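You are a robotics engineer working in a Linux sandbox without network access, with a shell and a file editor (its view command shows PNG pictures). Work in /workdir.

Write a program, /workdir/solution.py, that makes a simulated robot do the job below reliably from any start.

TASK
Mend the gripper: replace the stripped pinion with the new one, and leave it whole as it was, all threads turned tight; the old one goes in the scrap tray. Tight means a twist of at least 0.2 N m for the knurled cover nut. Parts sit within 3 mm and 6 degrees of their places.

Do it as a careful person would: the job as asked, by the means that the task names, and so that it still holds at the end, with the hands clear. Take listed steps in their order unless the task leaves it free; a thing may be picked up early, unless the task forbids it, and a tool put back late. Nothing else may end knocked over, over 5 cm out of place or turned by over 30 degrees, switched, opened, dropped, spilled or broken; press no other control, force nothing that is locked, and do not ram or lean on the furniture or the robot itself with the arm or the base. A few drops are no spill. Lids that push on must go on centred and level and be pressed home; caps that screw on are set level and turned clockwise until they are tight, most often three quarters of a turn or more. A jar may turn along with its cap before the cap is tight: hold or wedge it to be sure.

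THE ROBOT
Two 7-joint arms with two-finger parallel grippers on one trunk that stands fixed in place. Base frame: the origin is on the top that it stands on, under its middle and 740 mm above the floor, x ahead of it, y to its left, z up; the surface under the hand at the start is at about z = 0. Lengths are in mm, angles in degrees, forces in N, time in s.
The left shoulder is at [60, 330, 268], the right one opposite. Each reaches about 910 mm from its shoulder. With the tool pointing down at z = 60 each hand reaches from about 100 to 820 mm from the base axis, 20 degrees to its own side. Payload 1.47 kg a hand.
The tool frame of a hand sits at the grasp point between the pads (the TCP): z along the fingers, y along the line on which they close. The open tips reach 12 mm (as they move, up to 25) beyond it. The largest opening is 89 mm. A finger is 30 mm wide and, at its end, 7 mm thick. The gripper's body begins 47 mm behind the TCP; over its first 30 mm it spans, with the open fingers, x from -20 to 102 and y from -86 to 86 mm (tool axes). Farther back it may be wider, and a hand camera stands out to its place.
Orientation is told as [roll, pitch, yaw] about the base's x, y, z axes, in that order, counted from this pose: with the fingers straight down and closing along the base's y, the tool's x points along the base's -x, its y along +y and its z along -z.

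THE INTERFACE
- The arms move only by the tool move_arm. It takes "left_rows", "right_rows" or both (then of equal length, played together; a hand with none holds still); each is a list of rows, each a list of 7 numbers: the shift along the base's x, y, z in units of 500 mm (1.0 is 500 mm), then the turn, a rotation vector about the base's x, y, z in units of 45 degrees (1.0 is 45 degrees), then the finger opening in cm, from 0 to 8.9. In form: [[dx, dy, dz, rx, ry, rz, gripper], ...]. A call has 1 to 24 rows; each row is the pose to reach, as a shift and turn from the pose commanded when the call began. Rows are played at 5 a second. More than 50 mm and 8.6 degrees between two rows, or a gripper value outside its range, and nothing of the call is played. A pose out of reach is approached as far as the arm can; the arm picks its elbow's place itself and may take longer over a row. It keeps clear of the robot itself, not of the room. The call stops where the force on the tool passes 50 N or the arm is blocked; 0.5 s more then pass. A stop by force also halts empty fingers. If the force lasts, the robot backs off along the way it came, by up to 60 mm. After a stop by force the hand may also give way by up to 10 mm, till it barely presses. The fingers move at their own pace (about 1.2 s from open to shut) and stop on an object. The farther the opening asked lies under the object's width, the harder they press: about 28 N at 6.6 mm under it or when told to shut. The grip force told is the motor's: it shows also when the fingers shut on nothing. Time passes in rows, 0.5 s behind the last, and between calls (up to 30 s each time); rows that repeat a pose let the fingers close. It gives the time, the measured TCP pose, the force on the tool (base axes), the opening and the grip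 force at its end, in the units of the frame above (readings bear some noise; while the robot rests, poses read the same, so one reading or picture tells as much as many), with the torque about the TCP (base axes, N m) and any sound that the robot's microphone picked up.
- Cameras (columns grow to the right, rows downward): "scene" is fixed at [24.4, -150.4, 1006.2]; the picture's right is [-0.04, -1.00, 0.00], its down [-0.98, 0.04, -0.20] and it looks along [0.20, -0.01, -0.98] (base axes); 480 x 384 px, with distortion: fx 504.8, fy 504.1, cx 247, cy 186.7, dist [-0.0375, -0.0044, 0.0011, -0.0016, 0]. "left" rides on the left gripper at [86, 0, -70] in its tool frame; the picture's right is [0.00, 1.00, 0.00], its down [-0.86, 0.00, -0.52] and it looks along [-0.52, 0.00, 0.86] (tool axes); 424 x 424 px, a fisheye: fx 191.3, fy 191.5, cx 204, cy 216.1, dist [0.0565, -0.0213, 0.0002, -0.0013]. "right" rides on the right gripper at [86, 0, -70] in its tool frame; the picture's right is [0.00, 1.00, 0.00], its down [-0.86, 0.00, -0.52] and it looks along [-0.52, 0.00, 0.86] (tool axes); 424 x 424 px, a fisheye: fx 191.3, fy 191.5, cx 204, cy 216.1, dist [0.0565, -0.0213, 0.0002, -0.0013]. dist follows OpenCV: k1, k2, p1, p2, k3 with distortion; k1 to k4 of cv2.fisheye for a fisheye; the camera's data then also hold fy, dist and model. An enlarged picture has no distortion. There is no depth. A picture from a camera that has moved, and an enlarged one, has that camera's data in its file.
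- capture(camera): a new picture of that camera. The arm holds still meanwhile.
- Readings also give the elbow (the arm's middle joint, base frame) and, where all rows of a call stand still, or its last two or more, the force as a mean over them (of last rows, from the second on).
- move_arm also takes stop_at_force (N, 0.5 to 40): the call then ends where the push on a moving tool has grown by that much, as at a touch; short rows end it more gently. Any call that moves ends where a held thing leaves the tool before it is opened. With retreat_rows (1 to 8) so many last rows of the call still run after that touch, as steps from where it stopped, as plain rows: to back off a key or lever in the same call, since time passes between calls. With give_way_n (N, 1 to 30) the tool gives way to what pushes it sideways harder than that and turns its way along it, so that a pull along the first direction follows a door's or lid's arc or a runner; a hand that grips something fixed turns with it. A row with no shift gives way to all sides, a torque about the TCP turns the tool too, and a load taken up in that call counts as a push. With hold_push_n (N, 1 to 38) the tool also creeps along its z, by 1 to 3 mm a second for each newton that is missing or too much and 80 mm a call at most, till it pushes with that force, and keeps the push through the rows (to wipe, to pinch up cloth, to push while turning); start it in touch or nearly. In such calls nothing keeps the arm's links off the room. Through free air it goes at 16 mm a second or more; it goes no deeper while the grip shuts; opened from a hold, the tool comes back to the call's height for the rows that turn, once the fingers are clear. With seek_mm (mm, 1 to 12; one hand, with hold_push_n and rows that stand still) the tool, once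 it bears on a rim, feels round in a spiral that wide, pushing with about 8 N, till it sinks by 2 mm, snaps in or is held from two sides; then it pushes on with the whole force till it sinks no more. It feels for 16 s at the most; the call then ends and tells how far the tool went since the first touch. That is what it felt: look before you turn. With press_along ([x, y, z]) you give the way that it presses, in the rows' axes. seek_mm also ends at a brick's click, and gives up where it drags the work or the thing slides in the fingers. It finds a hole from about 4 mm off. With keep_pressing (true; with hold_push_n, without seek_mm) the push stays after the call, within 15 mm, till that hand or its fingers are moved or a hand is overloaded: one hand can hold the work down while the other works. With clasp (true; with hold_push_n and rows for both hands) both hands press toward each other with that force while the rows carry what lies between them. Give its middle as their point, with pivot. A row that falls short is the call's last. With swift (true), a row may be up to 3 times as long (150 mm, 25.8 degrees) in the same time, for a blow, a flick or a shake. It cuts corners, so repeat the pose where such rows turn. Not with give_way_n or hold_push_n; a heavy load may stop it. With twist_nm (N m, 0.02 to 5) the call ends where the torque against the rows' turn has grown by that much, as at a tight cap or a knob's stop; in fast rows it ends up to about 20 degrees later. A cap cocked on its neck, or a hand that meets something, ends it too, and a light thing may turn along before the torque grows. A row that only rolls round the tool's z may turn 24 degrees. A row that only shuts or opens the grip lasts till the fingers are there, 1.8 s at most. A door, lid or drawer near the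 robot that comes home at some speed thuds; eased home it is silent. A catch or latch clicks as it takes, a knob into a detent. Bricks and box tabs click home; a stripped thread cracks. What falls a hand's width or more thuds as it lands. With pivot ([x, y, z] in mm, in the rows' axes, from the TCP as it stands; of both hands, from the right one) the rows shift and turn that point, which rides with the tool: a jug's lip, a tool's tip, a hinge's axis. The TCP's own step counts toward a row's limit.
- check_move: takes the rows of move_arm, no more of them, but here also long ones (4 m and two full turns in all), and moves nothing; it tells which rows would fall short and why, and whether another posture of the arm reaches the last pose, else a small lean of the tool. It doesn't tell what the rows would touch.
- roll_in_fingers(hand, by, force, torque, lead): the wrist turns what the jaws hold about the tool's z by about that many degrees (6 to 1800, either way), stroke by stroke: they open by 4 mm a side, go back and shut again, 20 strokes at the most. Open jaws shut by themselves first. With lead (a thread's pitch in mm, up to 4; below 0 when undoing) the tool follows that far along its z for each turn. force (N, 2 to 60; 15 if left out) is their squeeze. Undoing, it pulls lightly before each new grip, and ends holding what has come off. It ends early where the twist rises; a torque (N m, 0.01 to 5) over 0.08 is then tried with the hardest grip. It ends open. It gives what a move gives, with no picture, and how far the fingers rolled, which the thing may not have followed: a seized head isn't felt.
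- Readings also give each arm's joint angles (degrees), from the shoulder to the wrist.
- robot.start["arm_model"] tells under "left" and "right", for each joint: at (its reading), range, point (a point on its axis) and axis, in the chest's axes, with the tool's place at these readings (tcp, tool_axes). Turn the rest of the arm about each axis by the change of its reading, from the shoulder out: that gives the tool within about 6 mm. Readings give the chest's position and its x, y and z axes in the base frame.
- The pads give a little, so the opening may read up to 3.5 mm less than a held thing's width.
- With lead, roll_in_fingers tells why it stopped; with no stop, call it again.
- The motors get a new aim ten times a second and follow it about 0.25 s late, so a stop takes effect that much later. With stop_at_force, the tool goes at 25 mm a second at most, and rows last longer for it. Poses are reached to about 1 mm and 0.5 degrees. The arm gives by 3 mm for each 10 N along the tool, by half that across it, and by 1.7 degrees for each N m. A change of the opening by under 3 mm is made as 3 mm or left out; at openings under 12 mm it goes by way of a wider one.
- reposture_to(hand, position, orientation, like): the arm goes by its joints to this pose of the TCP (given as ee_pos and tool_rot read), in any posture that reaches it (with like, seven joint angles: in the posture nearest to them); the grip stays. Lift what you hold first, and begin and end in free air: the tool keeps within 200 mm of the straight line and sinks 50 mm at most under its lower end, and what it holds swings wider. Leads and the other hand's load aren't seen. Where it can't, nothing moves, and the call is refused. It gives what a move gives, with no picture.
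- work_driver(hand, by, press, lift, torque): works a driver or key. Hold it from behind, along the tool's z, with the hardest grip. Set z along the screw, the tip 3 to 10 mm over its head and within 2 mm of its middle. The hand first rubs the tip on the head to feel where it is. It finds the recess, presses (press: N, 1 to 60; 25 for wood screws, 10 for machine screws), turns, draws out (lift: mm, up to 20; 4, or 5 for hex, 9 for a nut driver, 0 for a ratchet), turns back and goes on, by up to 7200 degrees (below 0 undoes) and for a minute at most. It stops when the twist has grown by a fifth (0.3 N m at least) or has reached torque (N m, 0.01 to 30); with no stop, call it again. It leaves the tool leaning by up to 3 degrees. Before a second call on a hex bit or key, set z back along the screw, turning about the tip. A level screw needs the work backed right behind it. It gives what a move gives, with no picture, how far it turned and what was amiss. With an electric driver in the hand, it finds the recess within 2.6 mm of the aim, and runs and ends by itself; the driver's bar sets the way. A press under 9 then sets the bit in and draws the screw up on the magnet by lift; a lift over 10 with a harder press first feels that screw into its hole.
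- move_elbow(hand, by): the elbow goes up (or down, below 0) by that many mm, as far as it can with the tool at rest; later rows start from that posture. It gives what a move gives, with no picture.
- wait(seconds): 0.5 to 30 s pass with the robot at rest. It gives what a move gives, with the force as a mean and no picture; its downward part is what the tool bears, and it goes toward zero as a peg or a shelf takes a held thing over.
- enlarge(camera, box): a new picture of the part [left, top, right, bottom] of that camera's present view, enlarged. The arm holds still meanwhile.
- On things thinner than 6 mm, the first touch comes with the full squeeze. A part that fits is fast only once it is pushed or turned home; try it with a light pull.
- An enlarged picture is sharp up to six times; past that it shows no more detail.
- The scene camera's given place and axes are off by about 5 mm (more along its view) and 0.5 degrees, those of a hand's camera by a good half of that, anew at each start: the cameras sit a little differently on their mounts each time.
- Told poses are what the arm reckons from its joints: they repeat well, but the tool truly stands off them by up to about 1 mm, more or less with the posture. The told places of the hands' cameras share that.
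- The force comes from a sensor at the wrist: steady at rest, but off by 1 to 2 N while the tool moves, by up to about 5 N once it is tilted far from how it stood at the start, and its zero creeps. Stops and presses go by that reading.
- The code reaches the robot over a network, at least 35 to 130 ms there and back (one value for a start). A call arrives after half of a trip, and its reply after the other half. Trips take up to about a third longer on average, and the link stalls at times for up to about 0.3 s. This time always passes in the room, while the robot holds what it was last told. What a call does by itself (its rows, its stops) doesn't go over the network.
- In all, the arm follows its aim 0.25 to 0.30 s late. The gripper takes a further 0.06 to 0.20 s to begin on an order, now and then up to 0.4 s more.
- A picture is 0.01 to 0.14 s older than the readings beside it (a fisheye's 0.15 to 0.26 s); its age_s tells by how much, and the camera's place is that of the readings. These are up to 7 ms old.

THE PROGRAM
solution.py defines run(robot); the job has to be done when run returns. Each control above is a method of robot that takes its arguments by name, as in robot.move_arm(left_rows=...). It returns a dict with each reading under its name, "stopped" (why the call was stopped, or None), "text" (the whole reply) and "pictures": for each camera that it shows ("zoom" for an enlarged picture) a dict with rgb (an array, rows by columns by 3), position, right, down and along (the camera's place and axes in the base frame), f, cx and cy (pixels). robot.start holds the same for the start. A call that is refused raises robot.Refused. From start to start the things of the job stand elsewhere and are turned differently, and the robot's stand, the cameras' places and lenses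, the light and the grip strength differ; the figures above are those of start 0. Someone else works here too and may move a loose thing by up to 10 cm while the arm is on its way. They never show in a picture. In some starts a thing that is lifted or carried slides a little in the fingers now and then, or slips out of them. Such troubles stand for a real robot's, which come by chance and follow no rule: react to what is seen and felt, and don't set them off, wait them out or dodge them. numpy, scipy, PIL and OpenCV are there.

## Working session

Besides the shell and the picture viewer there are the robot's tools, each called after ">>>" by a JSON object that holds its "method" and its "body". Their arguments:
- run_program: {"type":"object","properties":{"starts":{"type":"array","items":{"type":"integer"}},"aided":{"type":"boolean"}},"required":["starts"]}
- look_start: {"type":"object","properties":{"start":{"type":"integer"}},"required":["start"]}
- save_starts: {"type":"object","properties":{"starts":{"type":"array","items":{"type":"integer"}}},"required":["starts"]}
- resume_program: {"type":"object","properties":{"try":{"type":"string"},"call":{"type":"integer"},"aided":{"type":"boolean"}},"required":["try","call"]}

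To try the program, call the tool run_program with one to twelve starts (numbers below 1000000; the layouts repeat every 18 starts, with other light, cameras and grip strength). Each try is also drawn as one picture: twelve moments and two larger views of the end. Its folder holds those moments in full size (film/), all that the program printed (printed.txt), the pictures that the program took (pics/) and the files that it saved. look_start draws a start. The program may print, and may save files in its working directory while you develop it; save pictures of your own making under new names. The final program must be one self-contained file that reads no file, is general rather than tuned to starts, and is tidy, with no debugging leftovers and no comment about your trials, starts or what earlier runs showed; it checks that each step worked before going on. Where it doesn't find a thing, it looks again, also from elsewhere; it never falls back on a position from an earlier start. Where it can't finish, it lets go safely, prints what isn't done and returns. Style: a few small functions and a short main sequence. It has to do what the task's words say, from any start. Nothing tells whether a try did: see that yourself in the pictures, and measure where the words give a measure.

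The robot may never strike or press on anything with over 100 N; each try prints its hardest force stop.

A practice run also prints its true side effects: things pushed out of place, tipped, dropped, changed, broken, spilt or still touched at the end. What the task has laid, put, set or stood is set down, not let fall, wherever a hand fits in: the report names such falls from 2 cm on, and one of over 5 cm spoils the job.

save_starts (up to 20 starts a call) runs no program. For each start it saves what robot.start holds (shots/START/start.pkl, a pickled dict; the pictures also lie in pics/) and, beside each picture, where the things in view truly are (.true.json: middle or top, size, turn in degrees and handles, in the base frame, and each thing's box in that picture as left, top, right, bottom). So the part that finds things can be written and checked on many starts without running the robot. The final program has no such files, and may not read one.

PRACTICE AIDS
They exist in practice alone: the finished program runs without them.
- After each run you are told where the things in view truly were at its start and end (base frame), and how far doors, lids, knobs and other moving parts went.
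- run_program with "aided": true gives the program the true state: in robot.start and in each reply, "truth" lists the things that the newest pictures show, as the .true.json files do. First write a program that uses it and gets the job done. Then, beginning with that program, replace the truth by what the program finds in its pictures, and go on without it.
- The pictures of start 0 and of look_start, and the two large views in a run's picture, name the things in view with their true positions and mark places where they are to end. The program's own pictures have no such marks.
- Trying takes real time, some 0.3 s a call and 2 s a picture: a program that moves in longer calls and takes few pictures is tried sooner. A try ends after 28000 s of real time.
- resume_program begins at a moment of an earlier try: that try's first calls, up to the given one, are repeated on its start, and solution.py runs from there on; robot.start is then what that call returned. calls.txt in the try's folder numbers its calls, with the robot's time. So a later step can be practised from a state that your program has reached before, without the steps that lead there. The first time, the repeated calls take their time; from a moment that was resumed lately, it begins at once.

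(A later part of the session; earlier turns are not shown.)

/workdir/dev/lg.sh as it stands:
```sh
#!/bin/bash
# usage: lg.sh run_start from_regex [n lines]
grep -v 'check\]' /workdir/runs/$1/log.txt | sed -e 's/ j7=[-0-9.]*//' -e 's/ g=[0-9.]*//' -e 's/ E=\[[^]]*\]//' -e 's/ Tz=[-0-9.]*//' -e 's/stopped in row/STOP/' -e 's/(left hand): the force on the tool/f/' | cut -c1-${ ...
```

```bash
cd /workdir; ls runs/011_start9 runs/012_start9 runs/013_start9 runs/014_start9 | head -40; for r in 012 013 014; do echo == $r; cut -c1-230 runs/${r}_start9/printed.txt | head -30; done; ls runs | head -60 | tr '\n' ' '
```

```text
runs/011_start9:
calls.txt
film
film.png
fit001.jpg
fit001.pkl
fit002.jpg
fit002.pkl
fit003.jpg
fit003.pkl
fit004.jpg
fit004.pkl
fit005.jpg
fit005.pkl
fit006.jpg
fit006.pkl
fit007.jpg
fit007.pkl
fit008.jpg
fit008.pkl
fit009.jpg
fit009.pkl
fit010.jpg
fit010.pkl
fit011.jpg
fit011.pkl
fit012.jpg
fit012.pkl
fit013.jpg
fit013.pkl
fit014.jpg
fit014.pkl
fit015.jpg
fit015.pkl
fit016.jpg
fit016.pkl
fit017.jpg
fit017.pkl
fit018.jpg
fit018.pkl
== 012
   TRUTH [{'centre': [208.0, -30.0, 93.0], 'yaw': -90.0, 'tilt': 0, 'foot_top_z': [86.0, 101.0]}]
open t 50.8 [208.1, -29.5, 115.7] yaw 179.9 w 36.0 g 0.0 F [-0.1, 0.2, 0.2] T [-0.02, -0.02, 0.01]
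shut t 52.0 [208.1, -30.0, 115.8] yaw 179.9 w 26.0 g 24.5 F [0.0, -0.4, 0.3] T [0.01, -0.01, 0.01]
roll 12 pace 1 {'twist_nm': 0.1} t 56.6 [208.1, -30.0, 115.8] yaw -168.2 w 26.0 g 24.7 F [0.4, 0.0, 0.1] T [0.01, 0.05, -0.04]
   TRUTH [{'centre': [208.0, -30.0, 93.0], 'yaw': -78.0, 'tilt': 0, 'foot_top_z': [86.0, 101.0]}]
open t 59.0 [208.1, -29.9, 115.7] yaw -168.2 w 36.0 g 0.1 F [0.3, 0.2, 0.1] T [-0.02, 0.06, -0.01]
shut t 60.5 [208.1, -30.0, 115.7] yaw -168.2 w 26.0 g 24.3 F [0.2, 0.1, 0.3] T [-0.02, 0.05, 0.0]
roll 12 pace 1 {'twist_nm': 0.2} t 63.5 [208.0, -29.9, 115.8] yaw -156.3 w 26.0 g 24.5 F [-0.1, 0.1, 0.2] T [-0.03, 0.01, -0.02]
   TRUTH [{'centre': [208.0, -30.0, 93.0], 'yaw': -66.0, 'tilt': 0, 'foot_top_z': [86.0, 101.0]}]
open t 66.0 [208.0, -29.9, 115.7] yaw -156.1 w 36.0 g 0.2 F [0.1, 0.1, 0.1] T [-0.01, 0.01, 0.0]
shut t 68.0 [208.0, -30.0, 115.7] yaw -156.1 w 26.0 g 22.5 F [0.2, 0.1, 0.3] T [-0.02, 0.02, 0.0]
roll 12 pace 1 {'twist_nm': 0.3} t 71.0 [208.0, -29.9, 115.8] yaw -144.1 w 26.0 g 21.6 F [0.1, 0.1, 0.0] T [-0.01, 0.01, -0.02]
   TRUTH [{'centre': [208.0, -30.0, 93.0], 'yaw': -54.0, 'tilt': 0, 'foot_top_z': [86.0, 101.0]}]
open t 73.4 [208.0, -29.9, 115.7] yaw -144.1 w 36.0 g 0.0 F [0.1, 0.1, -0.1] T [-0.01, 0.02, -0.01]
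shut t 74.8 [208.0, -29.9, 115.7] yaw -144.1 w 26.0 g 24.4 F [0.0, 0.2, -0.2] T [-0.03, 0.0, 0.0]
roll 12 pace 1 {'twist_nm': 0.4} t 77.9 [208.0, -29.9, 115.7] yaw -132.2 w 26.0 g 23.7 F [-0.1, 0.0, 0.2] T [0.0, -0.01, -0.01]
   TRUTH [{'centre': [208.0, -30.0, 93.0], 'yaw': -42.0, 'tilt': 0, 'foot_top_z': [86.0, 101.0]}]
open t 80.3 [208.0, -29.9, 115.7] yaw -132.2 w 36.0 g 0.1 F [-0.1, 0.0, 0.2] T [0.0, -0.01, 0.01]
shut t 82.3 [208.0, -29.9, 115.7] yaw -132.2 w 26.0 g 24.7 F [0.1, 0.0, 0.2] T [0.01, 0.02, 0.0]
roll -60 pace 3 {'twist_nm': 0.2} t 87.7 [208.2, -30.0, 115.5] yaw 168.0 w 26.0 g 24.2 F [0.0, 0.2, 0.2] T [-0.01, -0.03, 0.06]
   TRUTH [{'centre': [208.0, -30.0, 93.0], 'yaw': -98.0, 'tilt': 0, 'foot_top_z': [86.0, 101.0]}]
open t 90.1 [208.2, -30.0, 115.5] yaw 168.0 w 36.0 g 0.0 F [0.0, 0.1, -0.1] T [-0.02, -0.01, 0.0]
shut t 92.0 [208.2, -30.0, 115.5] yaw 168.0 w 26.0 g 21.9 F [0.0, -0.1, 0.0] T [0.03, -0.01, 0.01]
roll -20 pace 3 {'twist_nm': 0.3} t 94.1 [208.4, -30.0, 115.2] yaw 148.2 w 26.0 g 20.9 F [-0.2, 0.2, 0.3] T [-0.03, -0.01, 0.14]
   TRUTH [{'centre': [208.0, -30.0, 93.0], 'yaw': -103.0, 'tilt': 0, 'foot_top_z': [86.0, 101.0]}]
open t 96.3 [208.4, -30.0, 115.2] yaw 148.2 w 35.6 g 0.0 F [-0.1, 0.2, 0.1] T [-0.03, 0.01, 0.0]
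shut t 98.2 [208.4, -30.0, 115.7] yaw 148.2 w 26.0 g 21.6 F [0.0, 0.0, 0.2] T [0.0, -0.01, -0.03]
roll -20 pace 3 {'twist_nm': 0.4} t 100.2 [208.4, -30.0, 115.7] yaw 128.2 w 25.7 g 22.4 F [0.2, -2.9, -0.1] T [-0.12, 0.03, 0.16]
   TRUTH [{'centre': [208.0, -30.0, 93.0], 'yaw': -104.0, 'tilt': 0, 'foot_top_z': [86.0, 101.0]}]
open t 102.6 [208.4, -30.0, 115.6] yaw 128.1 w 36.0 g 0.0 F [-0.1, 0.0, 0.1] T [-0.02, -0.01, 0.0]
== 013
   TRUTH [{'centre': [208.0, -30.0, 93.0], 'yaw': -90.0, 'tilt': 0, 'foot_top_z': [86.0, 101.0]}]
RIF {'by': 60, 'torque': 0.22, 'lead': 1.0} t 65.0 [208.0, -29.9, 115.1] yaw 143.7 w 39.7 g 0.1 F [0.2, 0.3, 0.1] T [-0.04, 0.03, -0.01] fingers rolled: 60.0 strokes: 2
   keys ['stopped', 'text', 't', 'fingers rolled', 'strokes', 'truth', 'pictures'] None
   TRUTH [{'centre': [208.0, -30.0, 93.0], 'yaw': -108.0, 'tilt': 0, 'foot_top_z': [86.0, 101.0]}]
RIF {'by': 60, 'torque': 0.3, 'lead': 1.0} t 72.8 [208.0, -29.9, 114.9] yaw 83.9 w 38.8 g 0.0 F [-0.1, 0.1, 0.0] T [-0.02, -0.01, -0.01] fingers rolled: 60.0 strokes: 1
   keys ['stopped', 'text', 't', 'fingers rolled', 'strokes', 'truth', 'pictures'] None
   TRUTH [{'centre': [208.0, -30.0, 93.0], 'yaw': -108.0, 'tilt': 0, 'foot_top_z': [86.0, 101.0]}]
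RIF {'by': 60, 'torque': 0.3, 'lead': 1.0, 'force': 60} t 80.8 [207.8, -30.0, 114.6] yaw 23.8 w 38.8 g 0.0 F [-0.1, 0.2, 0.0] T [-0.03, -0.02, -0.01] fingers rolled: 60.0 strokes: 1
   keys ['stopped', 'text', 't', 'fingers rolled', 'strokes', 'truth', 'pictures'] None
   TRUTH [{'centre': [208.0, -30.0, 93.0], 'yaw': -109.0, 'tilt': 0, 'foot_top_z': [86.0, 101.0]}]
open t 83.4 [207.8, -30.0, 115.6] yaw 23.8 w 36.0 g 0.0 F [-0.2, 0.1, -0.1] T [-0.02, -0.01, 0.0]
shut t 84.8 [207.8, -30.1, 115.6] yaw 23.8 w 26.0 g 28.0 F [-0.2, 0.4, 0.2] T [-0.1, 0.0, 0.02]
roll -20 pace 3 {'twist_nm': 0.2} t 87.2 [208.3, -29.9, 115.5] yaw 10.5 w 25.7 g 28.1 F [0.3, 0.2, 0.1] T [-0.03, 0.01, -0.12] stopped in row 6 (left hand): the torque grew by the amount asked; the commanded pose is now the measur
   TRUTH [{'centre': [208.0, -30.0, 93.0], 'yaw': -109.0, 'tilt': 0, 'foot_top_z': [86.0, 101.0]}]
open t 89.6 [208.2, -29.9, 115.5] yaw 10.7 w 35.6 g 0.0 F [0.0, 0.1, 0.0] T [-0.02, 0.01, 0.0]
shut t 91.1 [208.3, -29.9, 115.5] yaw 10.6 w 25.7 g 28.2 F [-0.1, 0.4, 0.0] T [-0.09, 0.02, 0.01]
roll -20 pace 8 {'twist_nm': 0.2} t 92.0 [208.2, -29.9, 115.4] yaw 9.1 w 25.7 g 28.1 F [-0.6, 0.1, 0.5] T [0.01, 0.0, -0.07] stopped in row 2 (left hand): the torque grew by the amount asked; the commanded pose is now the measured
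   TRUTH [{'centre': [208.0, -30.0, 93.0], 'yaw': -109.0, 'tilt': 0, 'foot_top_z': [86.0, 101.0]}]
open t 94.4 [208.2, -29.9, 115.4] yaw 9.2 w 35.6 g 0.0 F [-0.2, 0.2, -0.2] T [-0.02, -0.03, 0.0]
shut t 96.0 [208.2, -29.9, 115.4] yaw 9.2 w 25.7 g 27.8 F [0.0, 0.2, 0.0] T [-0.12, 0.03, 0.04]
roll 60 pace 5 {} t 99.0 [208.0, -30.0, 115.5] yaw 69.3 w 25.7 g 28.0 F [0.2, 0.1, 0.2] T [-0.02, 0.04, -0.03]
   TRUTH [{'centre': [208.0, -30.0, 93.0], 'yaw': -57.0, 'tilt': 0, 'foot_top_z': [86.0, 101.0]}]
RIF {'by': 180, 'torque': 0.3, 'lead': 1.0} t 119.4 [208.0, -29.9, 114.8] yaw 69.4 w 38.8 g 0.0 F [0.0, 0.3, -0.2] T [-0.03, 0.0, 0.01] fingers rolled: 180.0 strokes: 3
   keys ['stopped', 'text', 't', 'fingers rolled', 'strokes', 'truth', 'pictures'] None
   TRUTH [{'centre': [208.0, -30.0, 93.0], 'yaw': -110.0, 'tilt': 0, 'foot_top_z': [86.0, 101.0]}]
RIF {'by': 60, 'torque': 0.5, 'lead': 1.0, 'force': 60} t 127.5 [208.7, -30.0, 114.4] yaw 9.2 w 39.7 g 0.0 F [0.0, 0.0, 0.2] T [-0.01, -0.01, 0.0] fingers rolled: 60.0 strokes: 1
   keys ['stopped', 'text', 't', 'fingers rolled', 'strokes', 'truth', 'pictures'] None
   TRUTH [{'centre': [208.0, -30.0, 93.0], 'yaw': -111.0, 'tilt': 0, 'foot_top_z': [86.0, 101.0]}]
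== 014
   TRUTH [{'centre': [208.0, -30.0, 93.0], 'yaw': -90.0, 'tilt': 0, 'foot_top_z': [86.0, 101.0]}]
shut t 52.8 [208.1, -30.0, 115.8] yaw 179.9 w 26.0 g 28.1 F [-0.1, -1.6, 0.1] T [-0.04, -0.01, -0.01]
roll 20 pace 5 {} t 54.3 [208.0, -30.0, 115.8] yaw -159.9 w 26.0 g 27.7 F [0.0, -0.4, 0.5] T [0.0, 0.02, -0.01]
   TRUTH [{'centre': [208.0, -30.0, 93.0], 'yaw': -70.0, 'tilt': 0, 'foot_top_z': [86.0, 101.0]}]
shut t 58.9 [208.0, -30.0, 115.7] yaw 179.8 w 26.0 g 27.6 F [-0.1, 0.2, 0.3] T [-0.03, 0.0, -0.02]
roll -46 pace 2 {'twist_nm': 0.07} t 62.0 [208.0, -30.0, 115.7] yaw 168.5 w 26.0 g 28.0 F [0.2, 0.1, 0.1] T [-0.03, 0.02, -0.03] stopped in row 7 (left hand): the torque grew by the amount asked; the commanded pose is now the meas
   TRUTH [{'centre': [208.0, -30.0, 93.0], 'yaw': -81.0, 'tilt': 0, 'foot_top_z': [86.0, 101.0]}]
shut t 66.6 [208.0, -30.0, 115.5] yaw -180.0 w 25.7 g 27.5 F [0.2, -0.5, 0.1] T [-0.02, 0.03, 0.0]
roll -30 pace 2 {'twist_nm': 0.1} t 69.7 [208.1, -30.0, 115.5] yaw 168.9 w 25.7 g 27.4 F [0.3, 0.3, 0.2] T [-0.03, 0.04, -0.04] stopped in row 7 (left hand): the torque grew by the amount asked; the commanded pose is now the measu
   TRUTH [{'centre': [208.0, -30.0, 93.0], 'yaw': -91.0, 'tilt': 0, 'foot_top_z': [86.0, 101.0]}]
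shut t 74.5 [208.1, -30.0, 115.4] yaw -179.8 w 26.0 g 27.6 F [0.2, 0.1, 0.0] T [-0.04, 0.03, 0.01]
roll -30 pace 2 {'twist_nm': 0.13} t 76.6 [208.2, -30.0, 115.3] yaw 173.7 w 26.0 g 28.0 F [-0.1, 0.4, 0.2] T [-0.08, -0.01, -0.07] stopped in row 4 (left hand): the torque grew by the amount asked; the commanded pose is now the me
   TRUTH [{'centre': [208.0, -30.0, 93.0], 'yaw': -98.0, 'tilt': 0, 'foot_top_z': [86.0, 101.0]}]
shut t 81.2 [208.0, -29.9, 115.2] yaw -179.9 w 25.7 g 28.1 F [0.1, -0.9, 0.0] T [0.0, 0.02, 0.01]
roll -30 pace 2 {'twist_nm': 0.16} t 82.4 [208.0, -29.9, 115.2] yaw 177.5 w 25.7 g 27.5 F [-0.3, 0.2, 0.2] T [-0.06, 0.0, -0.06] stopped in row 3 (left hand): the torque grew by the amount asked; the commanded pose is now the meas
   TRUTH [{'centre': [208.0, -30.0, 93.0], 'yaw': -101.0, 'tilt': 0, 'foot_top_z': [86.0, 101.0]}]
shut t 87.0 [208.0, -29.9, 115.1] yaw 179.8 w 25.7 g 28.0 F [-0.4, 1.4, 1.3] T [-0.02, -0.04, -0.04]
roll -40 pace 2 {'twist_nm': 0.2} t 88.1 [207.9, -29.9, 115.1] yaw 177.9 w 25.7 g 27.9 F [-0.1, 0.1, 0.3] T [0.0, 0.0, -0.12] stopped in row 3 (left hand): the torque grew by the amount asked; the commanded pose is now the measure
   TRUTH [{'centre': [208.0, -30.0, 93.0], 'yaw': -104.0, 'tilt': 0, 'foot_top_z': [86.0, 101.0]}]
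shut t 92.7 [207.9, -29.9, 115.0] yaw -179.9 w 25.7 g 28.3 F [0.1, -0.2, 0.1] T [-0.01, -0.01, 0.02]
roll -48 pace 4 {'twist_nm': 0.24} t 94.3 [208.2, -30.0, 115.0] yaw 170.3 w 25.7 g 28.0 F [0.0, 0.3, 0.3] T [-0.05, 0.03, -0.04] stopped in row 4 (left hand): the torque grew by the amount asked; the commanded pose is now the meas
   TRUTH [{'centre': [208.0, -30.0, 93.0], 'yaw': -107.0, 'tilt': 0, 'foot_top_z': [86.0, 101.0]}]
shut t 99.2 [208.2, -29.9, 114.9] yaw 180.0 w 26.0 g 28.0 F [-0.1, 1.0, 0.4] T [-0.03, -0.03, 0.03]
roll -48 pace 8 {'twist_nm': 0.24} t 100.3 [208.4, -30.0, 114.8] yaw 170.8 w 25.7 g 27.9 F [0.0, 0.6, 0.5] T [-0.03, 0.04, -0.06] stopped in row 3 (left hand): the torque grew by the amount asked; the commanded pose is now the mea
   TRUTH [{'centre': [208.0, -30.0, 93.0], 'yaw': -108.0, 'tilt': 0, 'foot_top_z': [86.0, 101.0]}]
shut t 104.9 [208.3, -29.9, 114.7] yaw -180.0 w 26.0 g 28.0 F [0.3, -0.4, 0.2] T [-0.07, 0.02, 0.02]
roll -48 pace 8 {'twist_nm': 0.28} t 106.0 [208.4, -30.0, 114.7] yaw 169.4 w 25.7 g 27.7 F [-0.1, 0.2, 0.3] T [-0.02, 0.0, 0.0] stopped in row 3 (left hand): the torque grew by the amount asked; the commanded pose is now the measu
   TRUTH [{'centre': [208.0, -30.0, 93.0], 'yaw': -108.0, 'tilt': 0, 'foot_top_z': [86.0, 101.0]}]
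shut t 110.7 [208.5, -29.9, 114.2] yaw 179.9 w 26.0 g 27.9 F [0.0, 0.5, 0.4] T [-0.01, -0.02, -0.01]
roll -96 pace 16 {'twist_nm': 0.28} t 112.7 [208.3, -30.5, 114.4] yaw 120.8 w 26.0 g 28.4 F [-0.7, 0.5, 0.4] T [0.01, -0.07, -0.06] stopped in row 6 (left hand): the torque grew by the amount asked; the commanded pose is now the m
002_start1 003_start0 004_start0 005_start0 006_start0 007_start0 008_start0 008_start4 008_start5 009_start11 009_start14 009_start4 010_start0 010_start1 010_start10 010_start13 010_start14 010_start16 010_start17 010_start3 010_start4 010_start6 010_start8 010_start9 011_start11 011_start13 011_start4 011_start9 012_start9 013_start9 014_start9 015_start0 015_start1 015_start10 015_start11 015_start2 015_start3 015_start4 015_start5 015_start6 015_start7 015_start8 015_start9 016_start0 016_start10 016_start2 016_start4 017_start2 018_start2 019_start2 020_start2 021_start2 022_start2 023_start0 024_start0 024_start13 024_start2 024_start4 025_start0 025_start1 
```

```bash
cd /workdir; for r in 010 011 015; do echo == $r; grep -n 'new pinion' runs/${r}_start9/log.txt | head -3 | cut -c1-200; done; dev/lg.sh 011_start9 'FIT.*new pinion' 24; grep -rn "125" dev/src_bak_023/c_hand.py; ls dev
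```

```text
== 010
== 011
14:NOTICED new pinion None [ 276.01 -151.93   26.  ]
130:FIT fit017 new pinion guess [ 276.01 -151.93   26.  ] 90.0 -> [ 274.85 -144.79   26.  ] 88.5 score 0.76
132:FIT fit018 new pinion guess [ 274.85 -144.79   26.  ] 88.5 -> [ 274.43 -144.94   26.  ] 88.59 score 0.72
== 015
FIT fit017 new pinion guess [ 276.01 -151.93   26.  ] 90.0 -> [ 274.85 -144.79   26.  ] 88.5 score 0.76
  [l play 11 ] t=312.1 [ 275.4 -151.1   87.5   96.5] r=[-0.3, 0.1] w=26.0 F=[0.1, 0.3, 0.1] T=[-0.02, 0.02, -0.01] j3=6.8
FIT fit018 new pinion guess [ 274.85 -144.79   26.  ] 88.5 -> [ 274.43 -144.94   26.  ] 88.59 score 0.72
  [l play 1 ] t=314.1 [ 275.4 -150.4   68.    95.8] r=[0.3, -0.3] w=26.0 F=[0.0, 0.1, 0.5] T=[-0.01, 0.0, 0.0] j3=7.0
  [l play 8 {'stop_at_force': 6}] t=316.4 [ 274.4 -151.4   36.8   95.7] r=[-0.1, 0.0] w=26.0 F=[-0.1, 0.4, 0.3] T=[-0.04, -0.02, -0.01] j3=6.6
  [l shut] t=318.3 [ 274.5 -151.5   37.2   95.7] r=[-0.1, 0.1] w=16.1 F=[-0.2, 0.4, 0.5] T=[-0.03, 0.0, -0.01] j3=6.6
  [l play 8 {'stop_at_force': 12}] t=320.5 [ 274.7 -150.5   66.2   95.7] r=[-0.1, 0.1] w=16.1 F=[0.0, 0.1, 0.0] T=[0.0, 0.01, -0.01] j3=7.2
  [l play 13 ] t=323.9 [255.8 -37.2 142.2  97.1] r=[0.2, -0.1] w=16.1 F=[0.1, 0.0, 0.2] T=[0.01, 0.02, -0.01] j3=8.4
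FIT fit019 new pinion guess [254.95 -30.68 131.02] 89.99 -> [255.31 -34.31 134.07] 88.81 score 0.69
HOLD [  6.55  -0.   -11.19] -7.11 -> [ 2.6  -0.06 -7.83] -8.29
  [l play 1 ] t=326.0 [256.  -32.4 131.2  98.4] r=[-0.2, 0.2] w=16.1 F=[0.0, 0.3, 0.2] T=[-0.02, 0.0, -0.01] j3=8.4
  [l play 1 ] t=326.8 [254.6 -32.9 125.3  98.4] r=[-0.1, 0.1] w=16.1 F=[0.1, 0.4, 1.0] T=[0.01, 0.02, 0.0] j3=8.6
  [l play 22 {'stop_at_force': 5}] t=328.2 [255.2 -32.5 125.2  98.4] r=[0.2, -0.2] w=16.1 F=[-0.1, 0.0, 0.5] T=[-0.01, 0.01, -0.01] j3=8.5 STOP 4 f changed by as much as was asked; the commanded pose 
SEAT new pinion (0, 0, 0) touched True off [-0.13  0.01 21.37  0.18]
  [l play 3 ] t=330.5 [255.  -32.1 141.8  98.4] r=[0.3, -0.3] w=16.1 F=[0.0, 0.1, 0.0] T=[0.0, 0.01, -0.02] j3=8.5
FIT fit020 new pinion guess [254.63 -29.49 133.98] 90.11 -> [254.49 -29.39 133.86] 94.19 score 0.71
HOLD [ 2.6  -0.06 -7.83] -8.29 -> [ 2.85  0.17 -7.95] -4.21
  [l play 1 ] t=332.6 [255.5 -33.3 130.7  94. ] r=[-0.2, 0.2] w=16.1 F=[-0.2, 0.2, 0.2] T=[-0.02, -0.02, 0.0] j3=8.6
  [l play 1 ] t=333.4 [254.7 -32.5 125.5  94. ] r=[-0.2, 0.2] w=16.1 F=[0.2, 0.1, -0.1] T=[0.0, 0.05, 0.0] j3=8.7
  [l play 22 {'stop_at_force': 5}] t=335.1 [255.4 -33.7 124.2  94. ] r=[0.3, 0.0] w=16.1 F=[-0.8, -1.5, 1.3] T=[-0.08, 0.07, -0.01] j3=8.6 STOP 6 f changed by as much as was asked; the commanded pose 
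SEAT new pinion (0, 0, 0) touched True off [ 0.12 -0.14 20.75 -0.04]
  [l play 3 ] t=337.4 [255.4 -32.  141.4  94.1] r=[-0.1, -0.3] w=16.1 F=[0.0, 0.3, 0.1] T=[-0.04, 0.01, -0.01] j3=8.8
FIT fit021 new pinion guess [255.04 -29.13 133.46] 89.89 -> [255.08 -29.09 133.12] 88.38 score 0.68
HOLD [ 2.85  0.17 -7.95] -4.21 -> [ 2.98  0.12 -8.29] -5.72
60:                ((0, 0, 51), (20, pad + 42, 26)), ((-62, 0, 80), (45, 30, 33)), ((45, 0, 125), (20, 25, 30)),
base.py
build.py
elb.py
exp
fake.py
kin.py
lg.sh
lib0.py
m1.png
m11.npy
m2.png
mont.py
scenes0.png
scenes1.png
see.py
src
src_bak_023
src_v1
sub.py
t1.py
t2.py
t3.py
t4.py
t5.py
t6.py
t7.py
t8.py
t9.py
v.py
vis.pygrep: runs/015_start9/log.txt: No such file or directory
```

```bash
cd /workdir/dev; wc -l src/*; cat src/a_head.py
```

```text
  196 src/a_head.py
  219 src/b_see.py
  321 src/c_hand.py
  428 src/d_job.py
   52 src/z_dev.py
 1216 total
"""Mend the rack gripper: nuts off, cover off, change the pinion, cover on, nuts tight.

Lengths are in mm, angles in degrees, forces in N and twists in N m. The gripper that is being
mended is called the gearbox here, to tell it from the robot's own hands. A part's place is the
middle of its top face; its yaw is that of a hand that grips it, the fingers closing along its y.
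"""
from contextlib import suppress
from dataclasses import dataclass, replace
from itertools import chain, combinations, islice, product

import cv2
import numpy as np
from scipy.ndimage import gaussian_filter1d
from scipy.optimize import least_squares
from scipy.spatial.transform import Rotation

UP = np.array([0.0, 0.0, 1.0])
FLAT = np.array([1.0, 1.0, 0.0])


class Trouble(Exception):
    """A step did not work out."""


class NoWay(Trouble):
    """The hand cannot get there."""


class Slipped(Trouble):
    """The part is no longer in the fingers."""


# ---------------------------------------------------------------- geometry

def wrap(angle, period=360.0):
    return (angle + period / 2) % period - period / 2


def heading(vector):
    return np.degrees(np.arctan2(vector[1], vector[0]))


def turned(yaw):
    return Rotation.from_euler('z', yaw, degrees=True)


def span(a, b):
    """Distance between two places, seen from above."""
    return np.linalg.norm((np.asarray(a, float) - b)[..., :2], axis=-1)


def at_height(place, z):
    return place * FLAT + z * UP


def grid(centre, half, cell):
    """A level square of points round the centre."""
    line = np.arange(-round(half / cell), round(half / cell) + 1) * cell
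    x, y = np.meshgrid(line, line, indexing='ij')
    return centre + np.stack([x, y, 0 * x], axis=-1)


@dataclass
class Pose:
    place: np.ndarray
    turn: Rotation

    @property
    def yaw(self):
        return heading(self.turn.apply([1, 0, 0]))

    @property
    def tilt(self):
        return np.degrees(np.arccos(min(1.0, self.turn.apply(UP)[2])))

    def inverse(self):
        return Pose(-self.turn.inv().apply(self.place), self.turn.inv())

    def __call__(self, points):
        return np.asarray(points, float) @ self.turn.as_matrix().T + self.place

    def __mul__(self, other):
        return Pose(self(other.place), self.turn * other.turn)


def level(place, yaw=0.0):
    return Pose(np.array(place, float), turned(yaw))


@dataclass
class Box:
    pose: Pose
    half: tuple

    def distance(self, points):
        return np.linalg.norm(np.maximum(abs(self.pose.inverse()(points)) - self.half, 0), axis=-1)

    def points(self):
        """A lattice that fills the box, finer in a small one."""
        cell = 7 if max(self.half) < 30 else 16
        return self.pose(list(product(*(np.linspace(-h, h, 2 + int(2 * h / cell)) for h in self.half))))


def boxes_at(pose, solids):
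    return [Box(pose * level(middle), half) for middle, half in solids]


# ---------------------------------------------------------------- the parts

def ring(radius, z=0.0, y=0.0, count=32):
    """Edge points of a circle. Like every outline: rows of a point and the direction across the edge."""
    out = turned(np.arange(count) * 360 / count).apply([1, 0, 0])
    return np.stack([out * radius + [0, y, z], out], axis=1)


def edge(start, end, count):
    points = np.linspace(start, end, 2 * count + 1)[1::2]
    across = np.cross(np.subtract(end, start), UP) / span(end, start)
    return np.stack([points, np.tile(across, (count, 1))], axis=1)


def repeated(outline, count):
    return np.concatenate([outline @ turned(k * 360 / count).as_matrix().T for k in range(count)])


@dataclass(eq=False)
class Kind:
    name: str
    tint: tuple          # lowest and highest log(red / green) and log(green / blue), the table's being zero
    outline: np.ndarray
    shaded: np.ndarray   # its outline in the shade of the fingers
    solids: list         # middles and half sizes of the boxes that hold it: first its foot, last where it is gripped
    grip: float          # height of the TCP over its top
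    period: float        # it looks the same after this turn
    entry: float         # how far it slides onto its shaft or studs

    @property
    def half(self):
        return self.solids[0][1]

    @property
    def height(self):
        return self.half[2] - self.solids[0][0][2]

    @property
    def width(self):
        return 2 * self.solids[-1][1][1]


@dataclass(eq=False)
class Part:
    kind: Kind
    seat: Pose           # where it rests on the gearbox
    pose: Pose           # where it was last seen; None if it has not been


STUD_OFFSET = 47         # the two studs, from the gearbox's middle along its y
COVER_TOP = 101          # top of the cover's boss and of the tight nuts; the gearbox's pose is counted here
PINION_TOP = 96
RACK_HEIGHT = 10
THREAD_TURNS = 6
THREAD_PITCH = 1.0
TIGHT = 0.22             # the twist that a nut has to withstand
TOO_TIGHT = 0.4
GEARBOX_SOLIDS = [((0, 0, -60.5), (92, 33, 40.5)), ((0, 0, -60.5), (22, 58, 40.5)), ((0, 0, -97), (52, 62, 4)),
                  ((61, 0, 9.5), (11, 15, 29.5)), ((-61, 0, 9.5), (11, 15, 29.5))]

NUT_EDGES = np.concatenate([ring(3.3, count=24), ring(12.75, count=48)])
COVER_EDGES = np.concatenate([
    ring(8.6), ring(12.3),
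    repeated(np.concatenate([ring(3.6, -15, STUD_OFFSET, 12), edge((24, -58, -15), (24, 58, -15), 16),
                             edge((-24, 58, -15), (24, 58, -15), 8)]), 2)])
TEETH = repeated(np.concatenate([edge((15.5, 1.55, -16), (18, 0.6, -16), 2), edge((15.5, -1.55, -16), (18, -0.6, -16), 2),
                                 edge((13.4, 2.2, -16), (13.2, 3.1, -16), 1)]), 16)

NUT = Kind('nut', ((0.03, 0.35), (0.42, 2.0)), NUT_EDGES, np.concatenate([ring(3.3, count=24), ring(12.6, count=48)]),
           [((0, 0, -7.5), (13, 13, 7.5))], 14.5, 1, 3)
COVER = Kind('cover', ((-2.0, -1.5), (-0.3, -0.2)), COVER_EDGES, COVER_EDGES,
             [((0, 0, -17.5), (24, 58, 2.5)), ((0, 0, -7.5), (13, 13, 7.5))], 12, 180, 15)
NEW_PINION = Kind('new pinion', ((-0.02, 0.022), (0.07, 0.12)),
                  np.concatenate([ring(4.2, -0.2), ring(8.05, -0.8), TEETH]), np.concatenate([ring(4.65), ring(7.25), TEETH]),
                  [((0, 0, -21), (18, 18, 5)), ((0, 0, -8), (8, 8, 8))], 11.5, 22.5, 19)
OLD_PINION = replace(NEW_PINION, name='stripped pinion', tint=((0.08, 0.2), (0.35, 0.6)))
CLOSED = replace(COVER, name='closed gearbox', outline=np.concatenate([
    COVER_EDGES[abs(COVER_EDGES[:, 0, 1]) < 32], repeated(NUT_EDGES + [[0, STUD_OFFSET, 0], [0, 0, 0]], 2)]))
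GOOD_FIT = 0.38

TRAY_TINT = ((0.35, -0.15), (2.0, 0.25))
TRAY_HALF = (50, 65, 14)
TRAY_FLOOR = 4
PAPER_TINT = ((-0.02, 0.04), (0.1, 0.16))
LEAFLET_HALF = (30, 210, 149)    # with the prop behind its sheet
LEAFLET_LEAN = 27
LEAFLET_DEPTH = 90               # how far its prop reaches back from its middle
```

```bash
cd /workdir/dev; cat src/b_see.py
```

```text
# ---------------------------------------------------------------- pictures

def camera_axes(pic):
    return np.column_stack([pic['right'], pic['down'], pic['along']])


def remounted(pic, mount):
    """The picture with its camera shifted and turned by the six numbers of mount, in its own axes."""
    axes = camera_axes(pic)
    right, down, along = (axes @ Rotation.from_rotvec(mount[3:], degrees=True).as_matrix()).T
    return dict(pic, position=pic['position'] + axes @ mount[:3], right=right, down=down, along=along)


def project(pic, points):
    """Column and row at which the picture shows points of the base frame."""
    x, y, z = np.moveaxis((points - pic['position']) @ camera_axes(pic), -1, 0)
    k = pic.get('dist')
    if pic.get('model') == 'fisheye':
        radius = np.hypot(x, y) + 1e-9
        angle = np.arctan2(radius, z)
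        scale = angle * np.polyval([*k[::-1], 1], angle ** 2) / radius
        x, y = x * scale, y * scale
    else:
        x, y = x / np.maximum(z, 1), y / np.maximum(z, 1)
        if k is not None:
            r2 = np.minimum(x * x + y * y, 1)
            scale = np.polyval([k[4], k[1], k[0], 1], r2)
            x, y = (x * scale + 2 * k[2] * x * y + k[3] * (r2 + 2 * x * x),
                    y * scale + 2 * k[3] * x * y + k[2] * (r2 + 2 * y * y))
    return np.stack([pic['cx'] + pic['f'] * x, pic['cy'] + pic.get('fy', pic['f']) * y], axis=-1)


def sample(image, pixels):
    """The image's values at a two-dimensional array of pixels; NaN outside it."""
    return cv2.remap(image, pixels.astype(np.float32), None, cv2.INTER_LINEAR, borderValue=(np.nan,) * 4)


def log_colour(pic, blur):
    return np.log(cv2.GaussianBlur(pic['rgb'].astype(np.float32), (0, 0), blur) + 10)


def pixels_per_mm(pic, place):
    return pic['f'] / np.linalg.norm(place - pic['position'])


class TopView:
    """A picture laid on a level plane, its colours counted from the table's."""

    def __init__(self, pic, centre, half=500, cell=2.0):
        self.points, self.cell = grid(centre, half, cell), cell
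        colour = sample(log_colour(pic, 0.7), project(pic, self.points))
        sight = self.points - pic['position']
        colour[sight @ pic['along'] < 0.45 * np.linalg.norm(sight, axis=-1)] = np.nan
        self.tint = colour[..., :2] - colour[..., 1:]
        self.light = colour.mean(axis=-1)
        seen = ~np.isnan(self.light)
        if seen.any():
            warmth = self.tint.sum(axis=-1)
            counts, edges = np.histogram(warmth[seen], 160, (-0.4, 0.4))
            table = abs(warmth - edges[gaussian_filter1d(counts, 2).argmax()]) < 0.02
            self.tint -= np.median(self.tint[table], axis=0)
            self.light -= np.median(self.light[table])

    def mask(self, tint):
        return ((self.tint > tint[0]) & (self.tint < tint[1])).all(axis=-1)

    def hulls(self, tint, thinnest=8):
        """The convex outlines of the patches of that tint, the largest first."""
        size = round(thinnest / self.cell) | 1
        brush = cv2.getStructuringElement(cv2.MORPH_ELLIPSE, (size, size))
        mask = cv2.morphologyEx(self.mask(tint).astype(np.uint8), cv2.MORPH_OPEN, brush)
        contours = cv2.findContours(mask, cv2.RETR_EXTERNAL, cv2.CHAIN_APPROX_SIMPLE)[0]
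        hulls = [cv2.convexHull(contour)[:, 0] for contour in sorted(contours, key=cv2.contourArea, reverse=True)]
        return [self.points[hull[:, 1], hull[:, 0], :2].astype(np.float32) for hull in hulls]

    def patches(self, tint, half, least, most):
        """Poses, with y along the long side, of the patches of that tint whose size is within these factors."""
        found = []
        for hull in self.hulls(tint):
            middle, sides, angle = cv2.minAreaRect(hull)
            factors = np.sort(sides) / 2 / half[:2]
            if least < factors.min() and factors.max() < most:
                found.append(level([*middle, self.points[0, 0, 2]], angle + 90 * (sides[0] > sides[1])))
        return found


def spot_gearbox(pic, centre):
    """Rough pose of the closed gearbox: two nuts at their distance with the cover between them."""
    view = TopView(pic, at_height(centre, COVER_TOP))
    covered = view.points[view.mask(COVER.tint)]
    nuts = [pose.place for pose in view.patches(NUT.tint, NUT.half, 0.5, 1.6)]
    for a, b in combinations(nuts, 2):
        middle = (a + b) / 2
        if abs(span(a, b) - 2 * STUD_OFFSET) < 10 and (span(covered, middle) < 25).sum() * view.cell ** 2 > 700:
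            return level(middle, heading(b - a) + 90)
    return None


def spot_tray(pic, centre):
    view = TopView(pic, at_height(centre, 2 * TRAY_HALF[2] - 4))
    for pose in view.patches(TRAY_TINT, TRAY_HALF, 0.85, 1.25):
        return Box(level(at_height(pose.place, TRAY_HALF[2]), pose.yaw), TRAY_HALF)
    return None


def spot_leaflet(pic, centre):
    """The standing leaflet, from the edge of its sheet that rests on the table."""
    for hull in TopView(pic, at_height(centre, 0), half=600).hulls(PAPER_TINT)[:1]:
        corners = np.pad(cv2.approxPolyDP(hull, 15, True)[:, 0], ((0, 0), (0, 1)))
        sides = [(a, b) for a, b in zip(corners, np.roll(corners, -1, axis=0))
                 if abs(span(a, b) - 2 * LEAFLET_HALF[1]) < 50]
        for a, b in sorted(sides, key=lambda side: span((side[0] + side[1]) / 2, pic['position']))[:1]:
            back = np.cross(b - a, UP)
            foot = level((a + b) / 2, heading(back * np.sign(back @ (corners.mean(axis=0) - a))))
            lean = Pose(np.zeros(3), Rotation.from_euler('y', LEAFLET_LEAN, degrees=True))
            return Box(foot * lean * level([LEAFLET_HALF[0], 0, LEAFLET_HALF[2]]), LEAFLET_HALF)
    return None


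def image_normals(pic, outline, pose):
    """Unit vectors across the outline's edges as they lie in the picture."""
    points, across = outline[:, 0], outline[:, 1]
    along = project(pic, pose(points + 0.1 * np.cross(across, UP))) - project(pic, pose(points))
    return along[:, ::-1] * [1, -1] / np.linalg.norm(along, axis=1, keepdims=True)


def best_match(pic, outline, poses, shifts, blur):
    """Of all poses and shifts, the one at which the outline lies best on edges, and how well (up to 1)."""
    pixels = max(0.8, blur * pixels_per_mm(pic, poses[0].place))
    down, right = np.gradient(log_colour(pic, pixels) * pixels, axis=(0, 1))
    best = (-1.0, poses[0])
    for pose in poses:
        at = project(pic, pose(outline[:, 0]) + shifts[:, None])
        gx, gy = sample(right, at), sample(down, at)
        nx, ny = image_normals(pic, outline, pose).T[..., None]
        across, along = np.linalg.norm(gx * nx + gy * ny, axis=-1), np.linalg.norm(gy * nx - gx * ny, axis=-1)
        scores = np.nan_to_num((across - along) / (across + along + 0.03)).mean(axis=1)
        if scores.max() > best[0]:
            best = (scores.max(), Pose(pose.place + shifts[scores.argmax()], pose.turn))
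    return best[1], best[0]


def edge_pixels(pic, outline, pose, band):
    """For each point of the outline, the pixel of the sharpest edge within the band and its weight."""
    offsets = np.linspace(-band - 0.3, band + 0.3, 41)
    at = project(pic, pose(outline[:, None, 0] + outline[:, None, 1] * offsets[:, None]))
    profiles = gaussian_filter1d(sample(log_colour(pic, 1.0), at), 1.5, axis=1, order=1)
    contrast = np.nan_to_num(np.linalg.norm(profiles, axis=-1)) / (offsets[1] - offsets[0])
    peak = (contrast * (abs(offsets) <= band)).argmax(axis=1)
    rows = np.arange(len(outline))
    strength = contrast[rows, peak]
    crest = (strength >= contrast[rows, peak - 1]) & (strength >= contrast[rows, peak + 1])
    return at[rows, peak], crest * strength / (strength + 0.1)


def misses(pic, outline, pose, edges):
    """How far, in mm, each point of the outline lies from its edge in the picture."""
    pixels, weights = edges
    error = (project(pic, pose(outline[:, 0])) - pixels) * image_normals(pic, outline, pose)
    return error.sum(axis=1) * weights / pixels_per_mm(pic, pose.place)


def fit_outline(pic, outline, pose, doubt):
    """The pose near the given one that fits the edges; doubt is how far its x, y, z and yaw may be off."""
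    def moved(change):
        return Pose(pose.place + change[:3], turned(change[3]) * pose.turn)

    def residuals(change, edges):
        return np.append(np.arcsinh(misses(pic, outline, moved(change), edges) / 0.08), change / doubt)

    change = np.zeros(4)
    for band in (1.2, 0.7, 0.45):
        change = least_squares(residuals, change, args=(edge_pixels(pic, outline, moved(change), band),)).x
    return moved(change)


def in_sight(pic, points, boxes):
    """Which of the points no box hides from the camera."""
    probes = points + (pic['position'] - points) * np.linspace(0.02, 0.9, 60)[:, None, None]
    return np.all([box.distance(probes).min(axis=0) > 0 for box in boxes], axis=0)


def measure(pic, kind, guess, reach, depth=0.0, swing=0.0, hiders=()):
    """A part's pose and how well it fits, sought within reach (level), depth (in height) and swing (in yaw)."""
    core = Box(guess * level(kind.solids[-1][0]), 0.9 * np.array(kind.solids[-1][1]))
    outline = kind.outline[in_sight(pic, guess(kind.outline[:, 0]), [core, *hiders])]
    sight = guess.place - pic['position']
    step = max(0.6, reach / 12)
    heights = np.linspace(-depth, depth, 1 + 2 * int(np.ceil(depth / 2)))
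    shifts = (grid(np.zeros(3), reach, step).reshape(-1, 1, 3) + heights[:, None] * sight / sight[2]).reshape(-1, 3)
    yaws = np.linspace(-swing, swing, 1 + 2 * int(np.ceil(swing * kind.half[1] / 50)))
    pose, _ = best_match(pic, outline, [guess * level(np.zeros(3), yaw) for yaw in yaws], shifts, step / 2)
    pose = fit_outline(pic, outline, pose, np.array([3, 3, 3 if depth else 0.001, 3 if swing else 0.001]))
    pose, score = best_match(pic, outline, [pose], np.zeros((1, 3)), 0.25)
    dev_fit(pic, kind, guess, pose, score, outline, dict(reach=reach, depth=depth, swing=swing, hiders=hiders))  #DEV
    return pose, score


def calibrate(pics, rough):
    """The hand camera's true mounting and the gearbox's pose, from views of it at several yaws."""
    fits = [measure(pic, CLOSED, rough, reach=10, depth=6, swing=2) for pic in pics]
    views = [(pic, edge_pixels(pic, CLOSED.outline, pose, 0.5))
             for pic, (pose, score) in zip(pics, fits) if score > GOOD_FIT]
    if len(views) < 3:
        raise Trouble('the gearbox does not show clearly from close by')

    def gearbox(numbers):
        return level(rough.place + [*numbers[6:8], 0], rough.yaw + numbers[8])

    def residuals(numbers, scale):
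        errors = [misses(remounted(pic, numbers[:6]), CLOSED.outline, gearbox(numbers), edges) for pic, edges in views]
        return np.append(np.arcsinh(np.concatenate(errors) / scale), numbers[:6] / [2, 2, 2, 0.2, 0.2, 0.2])

    numbers = np.zeros(9)
    for scale in (2.0, 0.25):
        numbers = least_squares(residuals, numbers, args=(scale,)).x
    return numbers[:6], gearbox(numbers)
```

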